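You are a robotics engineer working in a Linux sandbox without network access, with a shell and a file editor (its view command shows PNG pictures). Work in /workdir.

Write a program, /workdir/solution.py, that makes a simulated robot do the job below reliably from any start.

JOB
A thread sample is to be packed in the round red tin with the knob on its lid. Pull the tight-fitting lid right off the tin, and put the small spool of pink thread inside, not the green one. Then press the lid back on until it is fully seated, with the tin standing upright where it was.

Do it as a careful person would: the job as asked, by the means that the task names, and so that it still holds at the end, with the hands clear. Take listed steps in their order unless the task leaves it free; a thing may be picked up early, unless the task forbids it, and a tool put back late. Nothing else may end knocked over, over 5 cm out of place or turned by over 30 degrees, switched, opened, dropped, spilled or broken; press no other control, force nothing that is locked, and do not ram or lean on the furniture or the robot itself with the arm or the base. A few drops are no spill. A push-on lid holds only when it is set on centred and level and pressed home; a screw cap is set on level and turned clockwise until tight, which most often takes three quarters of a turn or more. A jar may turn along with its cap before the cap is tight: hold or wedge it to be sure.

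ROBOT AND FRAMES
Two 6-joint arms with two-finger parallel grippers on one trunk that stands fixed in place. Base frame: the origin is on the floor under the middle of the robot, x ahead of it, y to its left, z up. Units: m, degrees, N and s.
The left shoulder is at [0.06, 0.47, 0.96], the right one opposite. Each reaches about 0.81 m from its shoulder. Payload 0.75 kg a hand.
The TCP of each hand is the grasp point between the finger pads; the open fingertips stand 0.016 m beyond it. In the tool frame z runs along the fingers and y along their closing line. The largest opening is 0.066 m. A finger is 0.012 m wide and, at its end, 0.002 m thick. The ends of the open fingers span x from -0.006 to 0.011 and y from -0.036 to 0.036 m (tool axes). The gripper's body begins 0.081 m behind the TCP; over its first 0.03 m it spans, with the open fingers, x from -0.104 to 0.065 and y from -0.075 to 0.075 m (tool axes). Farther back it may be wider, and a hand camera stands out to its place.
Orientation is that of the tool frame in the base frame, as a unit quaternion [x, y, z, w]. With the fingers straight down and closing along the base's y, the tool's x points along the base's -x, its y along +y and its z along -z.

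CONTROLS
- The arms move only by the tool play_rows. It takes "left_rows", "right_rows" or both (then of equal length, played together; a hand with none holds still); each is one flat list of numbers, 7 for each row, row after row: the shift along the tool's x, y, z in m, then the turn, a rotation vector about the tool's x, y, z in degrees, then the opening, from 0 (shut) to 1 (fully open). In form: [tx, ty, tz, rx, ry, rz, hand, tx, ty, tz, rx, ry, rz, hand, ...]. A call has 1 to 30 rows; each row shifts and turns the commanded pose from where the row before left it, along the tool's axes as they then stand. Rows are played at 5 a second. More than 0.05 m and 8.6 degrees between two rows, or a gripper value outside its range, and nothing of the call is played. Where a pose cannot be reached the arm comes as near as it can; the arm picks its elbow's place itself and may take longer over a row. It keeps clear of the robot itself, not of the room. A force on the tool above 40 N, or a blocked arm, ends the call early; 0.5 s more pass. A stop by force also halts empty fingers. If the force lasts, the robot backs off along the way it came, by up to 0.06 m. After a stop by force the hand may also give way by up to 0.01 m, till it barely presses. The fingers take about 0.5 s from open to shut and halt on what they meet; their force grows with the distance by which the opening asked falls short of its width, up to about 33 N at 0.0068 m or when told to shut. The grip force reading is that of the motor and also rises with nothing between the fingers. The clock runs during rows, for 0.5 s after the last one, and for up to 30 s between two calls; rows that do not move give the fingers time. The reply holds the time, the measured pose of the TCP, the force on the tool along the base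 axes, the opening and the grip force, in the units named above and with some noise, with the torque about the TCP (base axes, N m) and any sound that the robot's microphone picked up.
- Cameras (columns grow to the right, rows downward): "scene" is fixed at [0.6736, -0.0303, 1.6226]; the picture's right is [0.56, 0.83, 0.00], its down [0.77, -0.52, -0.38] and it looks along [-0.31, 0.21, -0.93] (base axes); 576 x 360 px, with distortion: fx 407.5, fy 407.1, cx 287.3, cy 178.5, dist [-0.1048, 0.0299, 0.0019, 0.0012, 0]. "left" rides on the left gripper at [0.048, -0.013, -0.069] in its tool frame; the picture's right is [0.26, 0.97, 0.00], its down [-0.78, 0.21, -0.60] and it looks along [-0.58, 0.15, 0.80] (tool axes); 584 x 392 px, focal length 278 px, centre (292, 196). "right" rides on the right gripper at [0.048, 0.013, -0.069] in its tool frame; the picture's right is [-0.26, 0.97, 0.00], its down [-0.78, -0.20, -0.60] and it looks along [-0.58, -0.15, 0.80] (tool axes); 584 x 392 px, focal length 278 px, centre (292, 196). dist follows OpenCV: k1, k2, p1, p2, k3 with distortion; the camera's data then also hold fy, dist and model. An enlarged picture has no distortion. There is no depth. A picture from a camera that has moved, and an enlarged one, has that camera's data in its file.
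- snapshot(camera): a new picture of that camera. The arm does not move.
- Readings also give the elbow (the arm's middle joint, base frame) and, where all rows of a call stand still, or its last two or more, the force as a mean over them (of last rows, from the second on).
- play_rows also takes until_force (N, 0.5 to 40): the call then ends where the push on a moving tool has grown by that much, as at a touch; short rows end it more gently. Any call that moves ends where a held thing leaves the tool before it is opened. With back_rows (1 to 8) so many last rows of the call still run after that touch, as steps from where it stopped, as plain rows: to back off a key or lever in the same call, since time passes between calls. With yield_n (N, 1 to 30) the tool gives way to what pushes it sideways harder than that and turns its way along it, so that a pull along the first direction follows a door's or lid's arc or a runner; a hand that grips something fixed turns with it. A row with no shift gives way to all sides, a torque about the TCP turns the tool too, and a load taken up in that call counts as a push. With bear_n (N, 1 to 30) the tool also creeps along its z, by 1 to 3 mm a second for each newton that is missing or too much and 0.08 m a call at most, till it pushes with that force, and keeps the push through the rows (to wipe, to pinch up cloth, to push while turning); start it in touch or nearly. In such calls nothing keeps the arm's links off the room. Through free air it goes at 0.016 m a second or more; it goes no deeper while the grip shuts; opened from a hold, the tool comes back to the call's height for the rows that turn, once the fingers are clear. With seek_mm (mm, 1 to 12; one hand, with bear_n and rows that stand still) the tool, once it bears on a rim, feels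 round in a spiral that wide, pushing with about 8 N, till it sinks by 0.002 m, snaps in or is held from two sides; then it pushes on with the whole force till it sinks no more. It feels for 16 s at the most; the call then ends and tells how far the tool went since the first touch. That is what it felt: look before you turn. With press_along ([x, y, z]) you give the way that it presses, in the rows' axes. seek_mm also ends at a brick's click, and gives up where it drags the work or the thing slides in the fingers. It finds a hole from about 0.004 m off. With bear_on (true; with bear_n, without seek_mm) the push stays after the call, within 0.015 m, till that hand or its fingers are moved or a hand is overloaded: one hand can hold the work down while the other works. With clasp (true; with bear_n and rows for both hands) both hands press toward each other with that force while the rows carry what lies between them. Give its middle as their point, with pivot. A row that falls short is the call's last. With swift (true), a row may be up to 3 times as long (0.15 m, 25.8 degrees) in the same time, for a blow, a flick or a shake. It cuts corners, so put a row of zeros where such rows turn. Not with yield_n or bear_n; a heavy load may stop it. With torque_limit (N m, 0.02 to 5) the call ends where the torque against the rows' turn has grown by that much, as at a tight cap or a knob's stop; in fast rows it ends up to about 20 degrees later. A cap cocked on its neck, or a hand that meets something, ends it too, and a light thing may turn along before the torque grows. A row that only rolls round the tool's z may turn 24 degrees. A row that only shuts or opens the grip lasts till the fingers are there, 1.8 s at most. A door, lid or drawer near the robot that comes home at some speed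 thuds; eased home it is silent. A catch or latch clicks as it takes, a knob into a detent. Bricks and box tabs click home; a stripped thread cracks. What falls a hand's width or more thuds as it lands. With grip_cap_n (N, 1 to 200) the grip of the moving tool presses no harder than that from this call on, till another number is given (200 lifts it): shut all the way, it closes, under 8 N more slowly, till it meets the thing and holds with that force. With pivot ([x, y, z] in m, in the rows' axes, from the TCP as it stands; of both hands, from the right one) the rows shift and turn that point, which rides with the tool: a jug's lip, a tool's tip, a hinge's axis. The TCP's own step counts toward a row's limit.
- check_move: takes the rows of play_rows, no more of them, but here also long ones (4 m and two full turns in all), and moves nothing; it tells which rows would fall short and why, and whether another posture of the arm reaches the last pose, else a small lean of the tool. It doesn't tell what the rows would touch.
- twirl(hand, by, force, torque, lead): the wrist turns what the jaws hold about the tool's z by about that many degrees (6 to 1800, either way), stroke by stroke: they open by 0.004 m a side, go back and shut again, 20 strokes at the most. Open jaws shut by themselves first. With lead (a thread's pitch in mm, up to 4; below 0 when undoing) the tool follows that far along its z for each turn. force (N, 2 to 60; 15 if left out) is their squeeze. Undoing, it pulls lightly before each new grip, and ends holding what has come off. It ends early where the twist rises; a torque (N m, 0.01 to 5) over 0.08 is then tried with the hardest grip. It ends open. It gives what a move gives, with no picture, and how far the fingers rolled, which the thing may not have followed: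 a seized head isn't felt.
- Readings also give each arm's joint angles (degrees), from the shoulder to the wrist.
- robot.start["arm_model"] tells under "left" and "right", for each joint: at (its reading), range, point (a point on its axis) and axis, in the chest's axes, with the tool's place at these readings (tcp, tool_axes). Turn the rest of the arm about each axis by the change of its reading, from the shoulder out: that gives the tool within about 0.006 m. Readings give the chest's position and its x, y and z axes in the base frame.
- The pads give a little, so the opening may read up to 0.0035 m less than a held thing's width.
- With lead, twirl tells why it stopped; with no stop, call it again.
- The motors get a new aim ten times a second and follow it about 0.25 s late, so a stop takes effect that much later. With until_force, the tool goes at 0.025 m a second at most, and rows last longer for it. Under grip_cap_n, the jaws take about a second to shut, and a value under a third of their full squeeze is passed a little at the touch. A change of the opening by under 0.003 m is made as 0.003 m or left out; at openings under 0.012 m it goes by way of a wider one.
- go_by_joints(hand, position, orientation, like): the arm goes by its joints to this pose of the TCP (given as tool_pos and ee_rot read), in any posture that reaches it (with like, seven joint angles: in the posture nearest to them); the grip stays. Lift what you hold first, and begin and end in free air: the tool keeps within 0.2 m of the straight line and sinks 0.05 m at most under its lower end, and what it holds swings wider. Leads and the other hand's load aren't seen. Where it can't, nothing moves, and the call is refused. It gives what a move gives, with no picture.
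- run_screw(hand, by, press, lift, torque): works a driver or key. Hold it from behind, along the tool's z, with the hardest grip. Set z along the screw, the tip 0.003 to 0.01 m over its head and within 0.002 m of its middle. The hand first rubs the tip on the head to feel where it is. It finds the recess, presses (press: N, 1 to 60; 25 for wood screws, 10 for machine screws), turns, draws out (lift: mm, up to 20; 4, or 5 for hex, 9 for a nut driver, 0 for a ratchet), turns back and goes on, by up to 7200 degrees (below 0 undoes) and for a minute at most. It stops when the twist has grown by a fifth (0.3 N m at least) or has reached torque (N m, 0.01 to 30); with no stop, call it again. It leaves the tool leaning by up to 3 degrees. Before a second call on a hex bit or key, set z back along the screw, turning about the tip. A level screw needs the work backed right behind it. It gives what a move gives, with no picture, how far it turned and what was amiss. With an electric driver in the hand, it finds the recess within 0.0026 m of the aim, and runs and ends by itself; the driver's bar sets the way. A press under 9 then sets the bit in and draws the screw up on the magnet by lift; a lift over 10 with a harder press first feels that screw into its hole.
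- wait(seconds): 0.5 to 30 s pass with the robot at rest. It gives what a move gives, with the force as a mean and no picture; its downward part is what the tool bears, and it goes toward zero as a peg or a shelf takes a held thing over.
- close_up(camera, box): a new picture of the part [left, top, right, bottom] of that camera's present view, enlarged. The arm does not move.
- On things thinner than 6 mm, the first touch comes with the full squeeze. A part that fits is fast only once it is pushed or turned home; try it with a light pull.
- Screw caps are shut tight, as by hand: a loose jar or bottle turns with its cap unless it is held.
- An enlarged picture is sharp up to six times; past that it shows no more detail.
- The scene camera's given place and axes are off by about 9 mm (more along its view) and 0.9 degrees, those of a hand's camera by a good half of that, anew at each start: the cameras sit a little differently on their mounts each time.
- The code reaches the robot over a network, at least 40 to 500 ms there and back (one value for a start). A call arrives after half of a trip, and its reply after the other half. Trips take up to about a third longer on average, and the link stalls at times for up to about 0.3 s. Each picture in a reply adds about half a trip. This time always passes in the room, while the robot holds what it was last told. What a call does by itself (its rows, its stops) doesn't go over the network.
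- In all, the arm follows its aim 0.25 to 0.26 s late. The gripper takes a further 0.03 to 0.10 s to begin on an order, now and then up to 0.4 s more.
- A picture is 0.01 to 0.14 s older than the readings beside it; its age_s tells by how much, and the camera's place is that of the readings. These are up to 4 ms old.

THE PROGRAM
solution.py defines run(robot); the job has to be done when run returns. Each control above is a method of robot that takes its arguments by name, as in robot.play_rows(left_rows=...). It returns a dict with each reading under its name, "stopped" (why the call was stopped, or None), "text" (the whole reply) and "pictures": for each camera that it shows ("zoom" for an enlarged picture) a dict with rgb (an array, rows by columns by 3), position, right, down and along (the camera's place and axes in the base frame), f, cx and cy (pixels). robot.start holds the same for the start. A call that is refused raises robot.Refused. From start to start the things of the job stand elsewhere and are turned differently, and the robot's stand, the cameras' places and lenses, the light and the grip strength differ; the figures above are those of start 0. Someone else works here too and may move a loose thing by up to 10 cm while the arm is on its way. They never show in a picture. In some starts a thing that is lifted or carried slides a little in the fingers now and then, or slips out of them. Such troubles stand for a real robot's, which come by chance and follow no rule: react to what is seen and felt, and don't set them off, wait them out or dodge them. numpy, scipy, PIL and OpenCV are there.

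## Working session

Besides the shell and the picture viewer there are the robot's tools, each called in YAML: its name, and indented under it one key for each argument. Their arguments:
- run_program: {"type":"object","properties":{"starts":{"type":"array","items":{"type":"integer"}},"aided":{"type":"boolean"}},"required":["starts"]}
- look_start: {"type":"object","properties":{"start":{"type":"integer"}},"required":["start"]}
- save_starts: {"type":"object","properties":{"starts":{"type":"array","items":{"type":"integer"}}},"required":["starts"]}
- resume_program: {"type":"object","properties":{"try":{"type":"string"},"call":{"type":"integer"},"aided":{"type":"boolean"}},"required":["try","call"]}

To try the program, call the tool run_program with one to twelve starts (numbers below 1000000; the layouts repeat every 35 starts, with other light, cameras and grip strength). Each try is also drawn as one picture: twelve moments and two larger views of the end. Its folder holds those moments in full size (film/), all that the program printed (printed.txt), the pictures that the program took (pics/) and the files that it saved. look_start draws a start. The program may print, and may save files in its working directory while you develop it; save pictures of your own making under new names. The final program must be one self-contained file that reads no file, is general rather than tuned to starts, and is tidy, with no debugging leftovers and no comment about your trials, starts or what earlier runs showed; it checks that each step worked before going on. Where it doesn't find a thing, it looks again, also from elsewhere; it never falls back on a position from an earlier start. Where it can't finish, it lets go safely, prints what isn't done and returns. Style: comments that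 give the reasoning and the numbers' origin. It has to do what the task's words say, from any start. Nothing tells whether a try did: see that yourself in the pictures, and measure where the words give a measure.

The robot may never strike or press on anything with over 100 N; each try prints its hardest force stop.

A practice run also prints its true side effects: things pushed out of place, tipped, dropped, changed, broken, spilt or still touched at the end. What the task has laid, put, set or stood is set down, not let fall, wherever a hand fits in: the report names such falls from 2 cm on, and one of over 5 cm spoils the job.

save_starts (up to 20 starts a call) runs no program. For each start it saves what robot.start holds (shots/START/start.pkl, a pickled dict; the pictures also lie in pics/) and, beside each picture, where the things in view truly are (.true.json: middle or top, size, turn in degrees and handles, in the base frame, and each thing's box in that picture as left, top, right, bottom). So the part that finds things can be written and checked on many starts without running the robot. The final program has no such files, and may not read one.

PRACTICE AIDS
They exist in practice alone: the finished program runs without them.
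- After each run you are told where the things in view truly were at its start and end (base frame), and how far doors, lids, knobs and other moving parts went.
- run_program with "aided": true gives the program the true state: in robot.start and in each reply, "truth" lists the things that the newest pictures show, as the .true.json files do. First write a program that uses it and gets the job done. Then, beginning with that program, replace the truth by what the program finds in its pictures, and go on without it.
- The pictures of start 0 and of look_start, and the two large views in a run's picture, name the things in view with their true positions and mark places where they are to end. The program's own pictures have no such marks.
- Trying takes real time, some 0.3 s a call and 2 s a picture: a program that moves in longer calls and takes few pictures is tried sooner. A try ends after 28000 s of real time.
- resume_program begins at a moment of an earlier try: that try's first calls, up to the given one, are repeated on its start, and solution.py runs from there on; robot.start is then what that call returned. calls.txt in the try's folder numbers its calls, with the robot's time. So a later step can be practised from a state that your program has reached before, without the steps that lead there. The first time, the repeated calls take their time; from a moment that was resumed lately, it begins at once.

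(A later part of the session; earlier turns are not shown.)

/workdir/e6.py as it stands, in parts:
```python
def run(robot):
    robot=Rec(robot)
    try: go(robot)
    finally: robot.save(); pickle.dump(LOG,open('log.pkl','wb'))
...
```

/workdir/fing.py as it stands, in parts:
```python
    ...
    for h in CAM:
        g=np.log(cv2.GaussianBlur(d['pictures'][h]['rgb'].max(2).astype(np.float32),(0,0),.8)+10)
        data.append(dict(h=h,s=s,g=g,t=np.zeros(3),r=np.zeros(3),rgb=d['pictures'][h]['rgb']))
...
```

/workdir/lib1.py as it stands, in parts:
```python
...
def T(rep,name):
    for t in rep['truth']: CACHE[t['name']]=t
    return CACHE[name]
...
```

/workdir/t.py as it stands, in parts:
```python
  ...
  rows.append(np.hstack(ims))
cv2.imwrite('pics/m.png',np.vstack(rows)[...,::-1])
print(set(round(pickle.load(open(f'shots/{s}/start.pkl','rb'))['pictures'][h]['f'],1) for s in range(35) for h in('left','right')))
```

View /workdir/runs/009_start28/film.png

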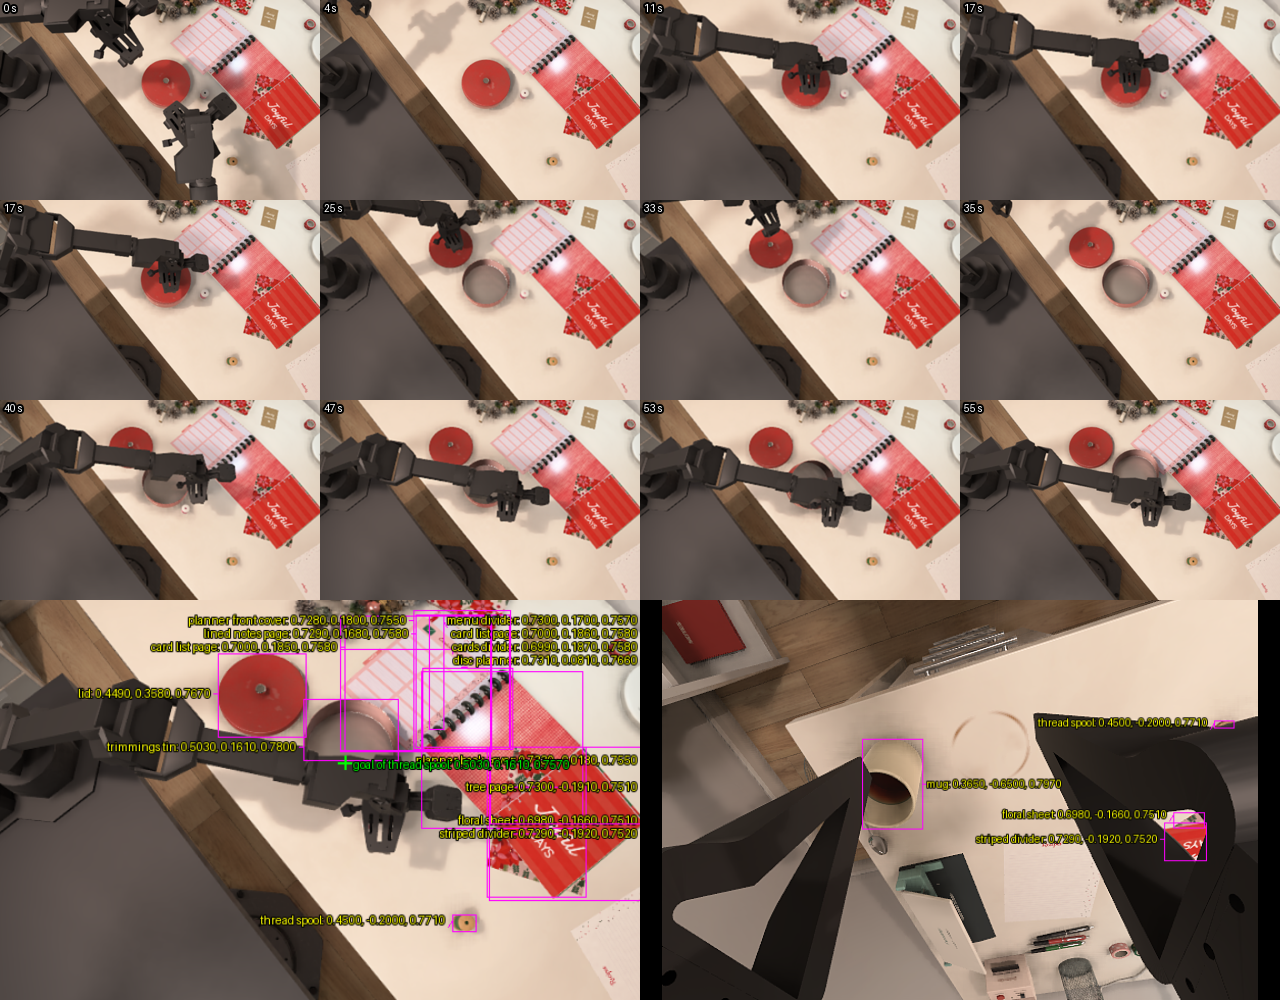

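```bash
cd /workdir; cat > recl.py <<'E'
import pickle,cv2,numpy as np,glob,sys
def load(run):
    L=pickle.load(open(f'runs/{run}/rec.pkl','rb'))
    for e in L:
        for p in e['rep']['pictures'].values(): p['rgb']=cv2.imdecode(p['rgb'],1)
    return L
def shots(run):
    return [(e['tag'],c,p,e) for e in load(run) for c,p in e['rep']['pictures'].items()]
def mont(ims,fn='pics/m.png',cols=4,scale=.75,labels=None):
    ims=[cv2.resize(i,None,fx=scale,fy=scale,interpolation=cv2.INTER_AREA if scale<1 else cv2.INTER_CUBIC) for i in ims]
    w=max(i.shape[1] for i in ims);h=max(i.shape[0] for i in ims)
    M=np.zeros((h*((len(ims)+cols-1)//cols),w*cols,3),np.uint8)
    for k,i in enumerate(ims):
        y,x=k//cols*h,k%cols*w; M[y:y+i.shape[0],x:x+i.shape[1]]=i
        if labels: cv2.putText(M,str(labels[k]),(x+3,y+14),0,.5,(0,255,255),1)
    cv2.imwrite(fn,M[...,::-1])
E
python3 - <<'E'
from recl import *
ims=[];lab=[]
for run,tags in(('009_start0',['rim80','rim20','rim0','spdone']),('009_start12',['rim80','rim20','align','side']),('009_start18',['rim20','theld','sp130','sp70']),('009_start12',['sp70','sp35','sp0','spup'])):
    S=shots(run)
    for t in tags:
        x=[s for s in S if s[0]==t and s[1]!='scene'][-1]; ims.append(x[2]['rgb']); lab.append(run[4:]+' '+t)
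mont(ims,labels=lab)
E
```

```text
(no output)
```

View /workdir/pics/m.png

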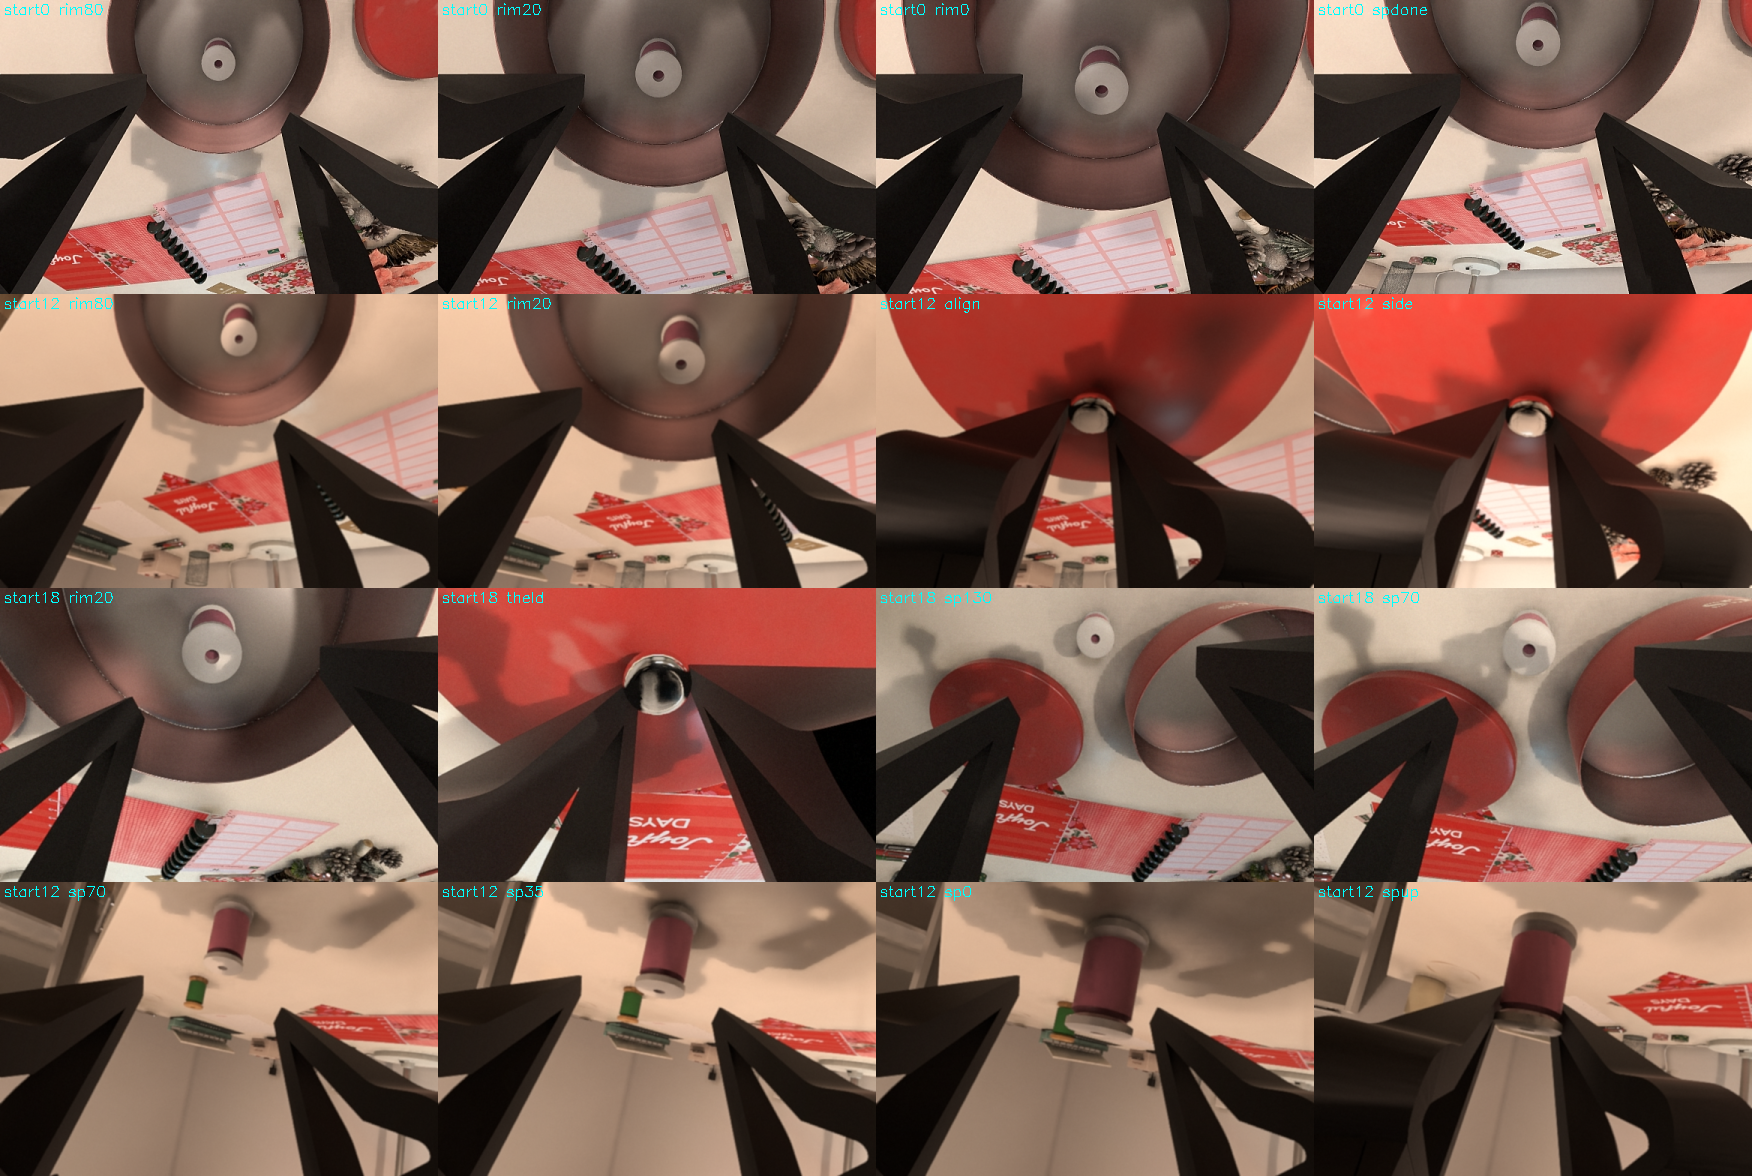

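```bash
cd /workdir; cat > t.py <<'E'
from recl import *
from scipy.spatial.transform import Rotation as Rot
from scipy.optimize import least_squares
from scipy.ndimage import map_coordinates
np.set_printoptions(precision=1,suppress=True,linewidth=170)
CAM={'left':(np.array([.0478,-.0127,-.0691]),np.array([[.2561,-.7756,-.5769],[.9667,.2054,.1530],[0,-.5968,.8024]])),
     'right':(np.array([.0478,.0127,-.0691]),np.array([[-.2561,-.7756,-.5769],[.9667,-.2054,-.1530],[0,-.5968,.8024]]))}
M=pickle.load(open('mount.pkl','rb'))
rv=lambda v:Rot.from_rotvec(v).as_matrix()
def sam(g,u): return map_coordinates(g,[u[...,1]-.5,u[...,0]-.5],order=1,mode='nearest')
for run in('009_start0','009_start12','009_start18','009_start28'):
  s=int(run.split('start')[1]); tru={}
  for tag,c,p,e in shots(run):
    for t in e['rep'].get('truth',[]): tru[t['name']]=t
    if tag not in('lid80','lid30','lid0','tlid30','tlid120','tlid86','end80','end30','rim80','rim20','rim0'): continue
    st=e['state']; Rt=Rot.from_quat(st[c+'_ee_rot']).as_matrix(); pt=np.array(st[c+'_tool_pos'])
    t,r=M[(s,c)]; cc=CAM[c][0]+t; Rc=CAM[c][1]@rv(r)
    rim=tag.startswith('rim')
    C=np.array(tru['trimmings tin' if rim else 'lid']['centre'])+[0,0,.03 if rim else -.002]; rad=.083 if rim else .085
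    rgb=p['rgb'].astype(np.float32); g=cv2.GaussianBlur(rgb[...,1],(0,0),1); red=np.log((rgb[...,0]+8)/(rgb[...,1]+8))
    a=np.linspace(0,2*np.pi,240,endpoint=False); X=C+rad*np.c_[np.cos(a),np.sin(a),0*a]
    def cam(x):
        R=rv([x[3],x[4],0])@Rt; return pt+x[:3]+R@cc,R@Rc
    def proj(x,X):
        o,R=cam(x); v=(X-o)@R; return v[:,:2]/v[:,2:]*278+[292,196]
    x=np.zeros(5)
    for w in(30,15,6,4):
        u=proj(x,X); d=np.roll(u,-1,0)-np.roll(u,1,0); N=np.c_[d[:,1],-d[:,0]]; N/=np.linalg.norm(N,axis=1)[:,None]; N*=np.sign(((u-u.mean(0))*N).sum())
        S=np.arange(-w-2,w+2.1,.25); U=u[:,None]+S[None,:,None]*N[:,None]; v=np.log(sam(g,U)+30); dv=v[:,8:]-v[:,:-8]
        if not rim: dv*=sam(red,U[:,4:-4]-3*N[:,None])>.6
        else: dv*=sam(rgb[...,0],U[:,4:-4]-4*N[:,None])>50
        k=dv.argmax(1); E=u+N*S[4:-4][k][:,None]
        ok=(dv.max(1)>.15)&(E[:,0]>3)&(E[:,0]<581)&(E[:,1]>3)&(E[:,1]<389)
        def f(x):
            o,R=cam(x); D=np.c_[(E[ok]-[292,196])/278,np.ones(ok.sum())]@R.T; Y=o+D*((C[2]-o[2])/D[:,2:])
            return np.r_[(np.linalg.norm((Y-C)[:,:2],axis=1)-rad)/.0005,x[3:]/.2]
        o=least_squares(f,x,loss='cauchy',f_scale=w/6,x_scale=[.001]*3+[.01]*2); x=o.x
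    J=o.jac; sd=np.sqrt(np.diag(np.linalg.inv(J.T@J)))*.5
    print(run[4:],c[0],f'{tag:8s}','dp',x[:3]*1000,'drot(tool)',np.degrees(Rt.T@[x[3],x[4],0]),'n',ok.sum(),'res %.2f'%(np.median(np.abs(o.fun))*.5),'sd',sd[:3]*1000,np.degrees(sd[3:]))
E
python3 t.py
```

```text
start0 l lid80    dp [ 0.1 -2.1  0.4] drot(tool) [-0.  -0.3  0. ] n 116 res 0.09 sd [1.1 0.6 0.1] [0.2 0.4]
start0 l lid30    dp [-0.1 -1.9 -0. ] drot(tool) [-0.1 -0.5 -0. ] n 100 res 0.03 sd [0.8 0.4 0.1] [0.2 0.4]
start0 l lid0     dp [-0.2 -1.8 -0.5] drot(tool) [-0.2 -0.5 -0. ] n 93 res 0.07 sd [0.6 0.3 0. ] [0.2 0.3]
start0 l tlid30   dp [-1.1 -1.1  0.6] drot(tool) [-0.4 -1.3 -0. ] n 110 res 0.07 sd [0.8 0.4 0.1] [0.2 0.4]
start0 l tlid120  dp [ 0.4 -1.4  1.7] drot(tool) [-0.2 -0.7  0. ] n 150 res 0.07 sd [1.9 1.  0.1] [0.3 0.6]
start0 l rim80    dp [6.1 0.9 0.7] drot(tool) [2.5 1.4 0.1] n 129 res 0.16 sd [1.4 0.7 0.1] [0.3 0.6]
start0 l rim20    dp [ 1.3 -0.1 -0.1] drot(tool) [ 1.2 -0.4  0. ] n 113 res 0.11 sd [0.7 0.4 0. ] [0.2 0.4]
start0 l rim0     dp [-0.5 -0.3 -0.2] drot(tool) [ 0.9 -1.1 -0. ] n 111 res 0.13 sd [0.6 0.3 0.1] [0.2 0.3]
start0 l tlid86   dp [-0.9 -1.8  1.3] drot(tool) [-0.4 -1.  -0. ] n 138 res 0.11 sd [1.4 0.7 0.1] [0.3 0.5]
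start0 l end30    dp [ 0.4 -2.2  0. ] drot(tool) [ 0.1 -0.5  0. ] n 102 res 0.05 sd [0.7 0.4 0.1] [0.2 0.3]
start0 l end80    dp [-0.4 -2.   0.7] drot(tool) [-0.  -0.7  0. ] n 118 res 0.05 sd [1.2 0.7 0.1] [0.3 0.4]
start12 l lid80    dp [-2.1 -6.6  5.2] drot(tool) [ 1.6 -2.5 -0.3] n 146 res 0.14 sd [0.8 0.6 0.1] [0.2 0.3]
start12 l lid30    dp [-3.3 -6.2  4.5] drot(tool) [ 1.4 -2.9 -0.2] n 126 res 0.08 sd [0.5 0.3 0. ] [0.1 0.2]
start12 l lid0     dp [-3.4 -6.3  4.1] drot(tool) [ 1.3 -2.9 -0.2] n 105 res 0.10 sd [0.4 0.5 0.1] [0.2 0.1]
start12 l tlid30   dp [-0.1 -3.   4.5] drot(tool) [ 0.9 -2.5 -0.2] n 126 res 0.11 sd [0.6 0.3 0. ] [0.1 0.2]
start12 l tlid120  dp [ 4.9 -4.6  5.5] drot(tool) [ 1.7 -1.2 -0.3] n 115 res 0.03 sd [3.  1.2 0.3] [0.4 0.8]
start12 l rim80    dp [-0.9 -3.5  5. ] drot(tool) [ 3.  -2.7 -0.5] n 148 res 0.17 sd [0.9 0.7 0.1] [0.2 0.3]
start12 l rim20    dp [-4.2 -4.6  4.6] drot(tool) [ 1.5 -3.7 -0.3] n 128 res 0.16 sd [0.5 0.4 0.1] [0.2 0.2]
start12 l rim0     dp [-6.3 -2.5  3.9] drot(tool) [ 1.6 -5.  -0.3] n 108 res 0.26 sd [0.7 0.8 0.1] [0.3 0.2]
start12 l tlid86   dp [ 1.8 -3.8  5.1] drot(tool) [ 1.3 -2.  -0.2] n 122 res 0.02 sd [1.7 0.7 0.2] [0.2 0.5]
start12 l end30    dp [-2.5 -6.2  4.9] drot(tool) [ 1.6 -2.7 -0.3] n 124 res 0.02 sd [0.6 0.3 0. ] [0.1 0.2]
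start12 l end80    dp [-3.8 -6.1  5.6] drot(tool) [ 1.2 -2.9 -0.2] n 129 res 0.05 sd [1.  0.7 0.1] [0.2 0.3]
start18 r lid80    dp [2.2 4.6 1.8] drot(tool) [-0.8 -0.2  0. ] n 115 res 0.07 sd [1.6 0.9 0.1] [0.4 0.6]
start18 r lid30    dp [0.  4.6 1.2] drot(tool) [-0.5 -0.8  0. ] n 100 res 0.03 sd [1.1 0.9 0.1] [0.4 0.4]
start18 r lid0     dp [ 44.2  23.2 -12.7] drot(tool) [-8.3 26.8  0.7] n 46 res 0.04 sd [4.6 1.8 2.6] [2.1 6.3]
start18 r tlid30   dp [43.5  4.2 -9.5] drot(tool) [-5.6 19.7  0.5] n 72 res 0.07 sd [1.6 0.8 0.8] [0.4 1.1]
start18 r tlid120  dp [46.8  4.8 -4.6] drot(tool) [-3.8 13.   0.4] n 102 res 0.09 sd [6.1 2.9 1.7] [0.9 2.1]
start18 r rim80    dp [-1.   0.1  2.6] drot(tool) [-2.3 -1.8  0.1] n 107 res 0.13 sd [1.8 1.  0.1] [0.4 0.6]
start18 r rim20    dp [ 2.1 10.   1.3] drot(tool) [ 0.9  1.5 -0.1] n 89 res 0.11 sd [1.2 1.7 0.3] [0.7 0.4]
start18 r rim0     dp [43.2 12.6 -9.9] drot(tool) [-12.4  18.9   1. ] n 50 res 0.06 sd [4.4 5.7 2.4] [4.1 5.5]
start18 r tlid86   dp [45.1  0.1 -7.1] drot(tool) [-6.2 15.   0.5] n 105 res 0.09 sd [3.7 1.8 1.3] [0.7 1.6]
start28 l lid80    dp [4.2 5.5 0.5] drot(tool) [-1.   2.8 -0. ] n 126 res 0.05 sd [0.8 0.4 0.1] [0.2 0.3]
start28 l lid30    dp [ 4.8  6.1 -0.5] drot(tool) [-0.5  3.1  0. ] n 103 res 0.08 sd [0.8 0.4 0.1] [0.2 0.3]
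start28 l lid0     dp [ 2.1  5.7 -0.6] drot(tool) [-1.6  2.3 -0. ] n 66 res 0.09 sd [0.8 0.4 0.1] [0.2 0.3]
start28 l tlid30   dp [ 0.6  2.4 -0.1] drot(tool) [-1.1  2.4  0. ] n 105 res 0.01 sd [0.7 0.3 0. ] [0.2 0.3]
start28 l tlid120  dp [2.7 3.1 0.7] drot(tool) [-0.7  2.9  0. ] n 146 res 0.11 sd [1.7 1.  0.1] [0.3 0.5]
```

```bash
cd /workdir && ls && cat kin.py lib1.py rec.py recl.py
```

```text
cmp.sh
e1.py
e2.py
e3.py
e4.py
e5.py
e6.py
fing.py
fit1.py
kin.py
lib0.py
lib1.py
mont.py
mount.pkl
pics
plot.py
rec.py
recl.py
runs
shots
solution.py
start0
summary.py
t.py
import numpy as np
from scipy.spatial.transform import Rotation as Rot
class Kin:
    def __init__(s, model, chest):
        idx=[0,1,3,4,5,6]; s.idx=idx
        s.at=np.radians(np.array(model['at'])[idx]); s.lim=np.radians(np.array(model['range'])[idx])
        s.pt=np.array(model['point'])[idx]+chest; ax=np.array(model['axis'])[idx]; s.ax=ax/np.linalg.norm(ax,axis=1)[:,None]
        s.tcp=np.array(model['tcp'])+chest; s.R0=Rot.from_matrix(np.array(model['tool_axes']).T).as_matrix()
    def fk(s,q,full=False):
        R=np.eye(3); t=np.zeros(3); P=[];A=[]
        for i in range(6):
            P.append(R@s.pt[i]+t); A.append(R@s.ax[i])
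            a=s.ax[i]; th=q[i]-s.at[i]
            K=np.array([[0,-a[2],a[1]],[a[2],0,-a[0]],[-a[1],a[0],0]])
            Ri=np.eye(3)+np.sin(th)*K+(1-np.cos(th))*K@K
            t=t+R@(s.pt[i]-Ri@s.pt[i]); R=R@Ri
        p=R@s.tcp+t; Rt=R@s.R0
        if not full: return p,Rt
        P=np.array(P);A=np.array(A)
        return p,Rt,np.vstack([np.cross(A,p-P).T,A.T]),P
    def ik(s,p,R,q,it=60):
        q=np.array(q,float)
        for _ in range(it):
            pc,Rc,J,_=s.fk(q,True)
            e=np.r_[p-pc,Rot.from_matrix(R@Rc.T).as_rotvec()]
            if np.abs(e).max()<1e-6: break
            dq=J.T@np.linalg.solve(J@J.T+1e-5*np.eye(6),e)
            dq*=min(1,0.3/np.abs(dq).max())
            q=np.clip(q+dq,s.lim[:,0],s.lim[:,1])
        return q,np.linalg.norm(e[:3])+0.1*np.linalg.norm(e[3:])
import pickle
np.set_printoptions(precision=4, suppress=True, linewidth=200)
OUT=open('out.txt','w')
def P(*a):
    print(*a,file=OUT); OUT.flush()
LOG=[]
DOWN=np.diag([-1.,1,-1])
def rotv(v): return Rot.from_rotvec(v).as_matrix()
def vec(R): return Rot.from_matrix(R).as_rotvec()
def yawed(deg,tilt=0): return rotv([0,0,np.radians(deg)])@rotv([0,-np.radians(tilt),0])@DOWN
class Arm:
    def __init__(s,robot,h):
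        s.r=robot; s.h=h; s.K=Kin(robot.start['arm_model'][h],np.array(robot.start['chest position']))
        s.hi=np.radians([.12,-.2,-.12,.2,.2,.15]); s.lo=np.radians([-.12,-2.5,-.85,-.2,-.2,-.2])
        s.read(robot.start); s.qc=s.q.copy(); s.grip=1.0
    def read(s,rep):
        s.rep=rep; h=s.h
        s.q=np.radians(np.array(rep[h+'_joint angles'])[s.K.idx])
        s.p=np.array(rep[h+'_tool_pos']); s.R=Rot.from_quat(rep[h+'_ee_rot']).as_matrix()
    def anchor(s,p,R):
        s.read(s.r.go_by_joints(hand=s.h,position=[float(x) for x in p],orientation=[float(x) for x in Rot.from_matrix(R).as_quat()]))
        s.qc,_=s.K.ik(np.array(p),R,s.q)
    def send(s,Q,**kw):
        rows=[]; p0,R0=s.K.fk(s.qc)
        for q in Q:
            p,R=s.K.fk(q)
            rows.append([*(R0.T@(p-p0)),*np.degrees(vec(R0.T@R)),s.grip]); p0,R0=p,R
        for i in range(0,len(rows),30):
            s.read(s.r.play_rows(**{s.h+'_rows':[float(x) for r in rows[i:i+30] for x in r]},**kw))
            if s.rep['stopped']: P('STOPPED',s.rep['stopped']); s.qc=s.q.copy(); return
        s.qc=np.array(Q[-1])
    def goto(s,p,R,step=0.02,tag='',learn=True,still=1):
        p=np.array(p,float); rv=vec(R@s.R.T)
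        L=max(np.linalg.norm(p-s.p),np.linalg.norm(rv)*0.2)
        T=[0]
        while T[-1]<L:
            T.append(T[-1]+min(step,max(0.0025,0.5*(L-T[-1])),0.004+T[-1]))
        q=s.q.copy(); d=s.qc-s.q; ref=q.copy(); Q=[]; sign=np.zeros(6); run=np.zeros(6)
        q,_=s.K.ik(s.p,s.R,q); ref=q.copy(); d=s.qc-q; qs=q.copy()
        for t in T[1:]:
            u=min(1,t/L); qp=q
            q,e=s.K.ik(s.p+u*(p-s.p),rotv(rv*u)@s.R,q)
            mv=np.abs(q-ref)>np.radians(0.08)
            ns=np.where(mv,np.sign(q-ref),sign); run=np.where(ns==sign,run,0)+np.abs(q-qp); sign=ns; ref=np.where(mv,q,ref)
            d=np.where(sign>0,s.hi,np.where(sign<0,s.lo,d))
            if not Q: Q.append(qs+d)
            Q.append(q+d)
        if not Q: return
        s.send(Q+[Q[-1]]*still)
        dd=s.qc-s.q
        LOG.append(dict(h=s.h,q=s.q,d=dd,sign=sign,run=run,tag=tag,learn=learn))
        if learn:
            ok=(run>np.radians(0.25))
            s.hi=np.where(ok&(sign>0),s.hi+0.5*(dd-s.hi),s.hi); s.lo=np.where(ok&(sign<0),s.lo+0.5*(dd-s.lo),s.lo)
        s.show(tag,p,R)
    def show(s,tag,p,R):
        P(f"{tag:6s} t={s.rep['t']} {s.h[0]}",s.p,'err',((s.p-p)*1000).round(1),'r',np.degrees(vec(s.R@R.T)).round(1),'F',s.rep[s.h+'_wrist_force'],'w',s.rep[s.h+'_gripper_width'],'d',np.degrees(s.qc-s.q).round(1)[:3])
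    def jaws(s,g,n=5,**kw):
        s.grip=g; s.send([s.qc]*n,**kw)
def T(rep,name):
    for t in rep['truth']: CACHE[t['name']]=t
    return CACHE[name]
CACHE={}
def tr(rep,tag=''):
    a,b=T(rep,'trimmings tin'),T(rep,'lid')
    P('      truth',tag,'tin',a['centre'],a['tilt'],'lid-tin',((np.array(b['centre'])-a['centre'])*1000-[0,0,33]).round(),b['tilt'])
import pickle as _pk, cv2 as _cv
class Rec:
    """Development only: records every reply."""
    def __init__(s,robot):
        s._r=robot; s.Refused=robot.Refused; s.start=robot.start; s.log=[]; s.tag=''; s.state=None
        s._keep('start',{},robot.start)
    def _keep(s,name,kw,rep):
        d={k:v for k,v in rep.items() if k not in('pictures',)}
        if 'truth' in d: d['truth']=[t for t in d['truth'] if t['name'] in('trimmings tin','lid','thread spool')]
        d['pictures']={c:{**p,'rgb':_cv.imencode('.png',p['rgb'])[1]} for c,p in rep.get('pictures',{}).items()}
        if 't' in rep: s.state={k:v for k,v in rep.items() if k not in('pictures','text','truth','arm_model')}
        s.log.append(dict(call=name,kw=kw,rep=d,tag=s.tag,state=s.state))
    def __getattr__(s,name):
        f=getattr(s._r,name)
        def g(**kw):
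            rep=f(**kw); s._keep(name,kw,rep); return rep
        return g
    def save(s): _pk.dump(s.log,open('rec.pkl','wb'))
import pickle,cv2,numpy as np,glob,sys
def load(run):
    L=pickle.load(open(f'runs/{run}/rec.pkl','rb'))
    for e in L:
        for p in e['rep']['pictures'].values(): p['rgb']=cv2.imdecode(p['rgb'],1)
    return L
def shots(run):
    return [(e['tag'],c,p,e) for e in load(run) for c,p in e['rep']['pictures'].items()]
def mont(ims,fn='pics/m.png',cols=4,scale=.75,labels=None):
    ims=[cv2.resize(i,None,fx=scale,fy=scale,interpolation=cv2.INTER_AREA if scale<1 else cv2.INTER_CUBIC) for i in ims]
    w=max(i.shape[1] for i in ims);h=max(i.shape[0] for i in ims)
    M=np.zeros((h*((len(ims)+cols-1)//cols),w*cols,3),np.uint8)
    for k,i in enumerate(ims):
        y,x=k//cols*h,k%cols*w; M[y:y+i.shape[0],x:x+i.shape[1]]=i
        if labels: cv2.putText(M,str(labels[k]),(x+3,y+14),0,.5,(0,255,255),1)
    cv2.imwrite(fn,M[...,::-1])
```

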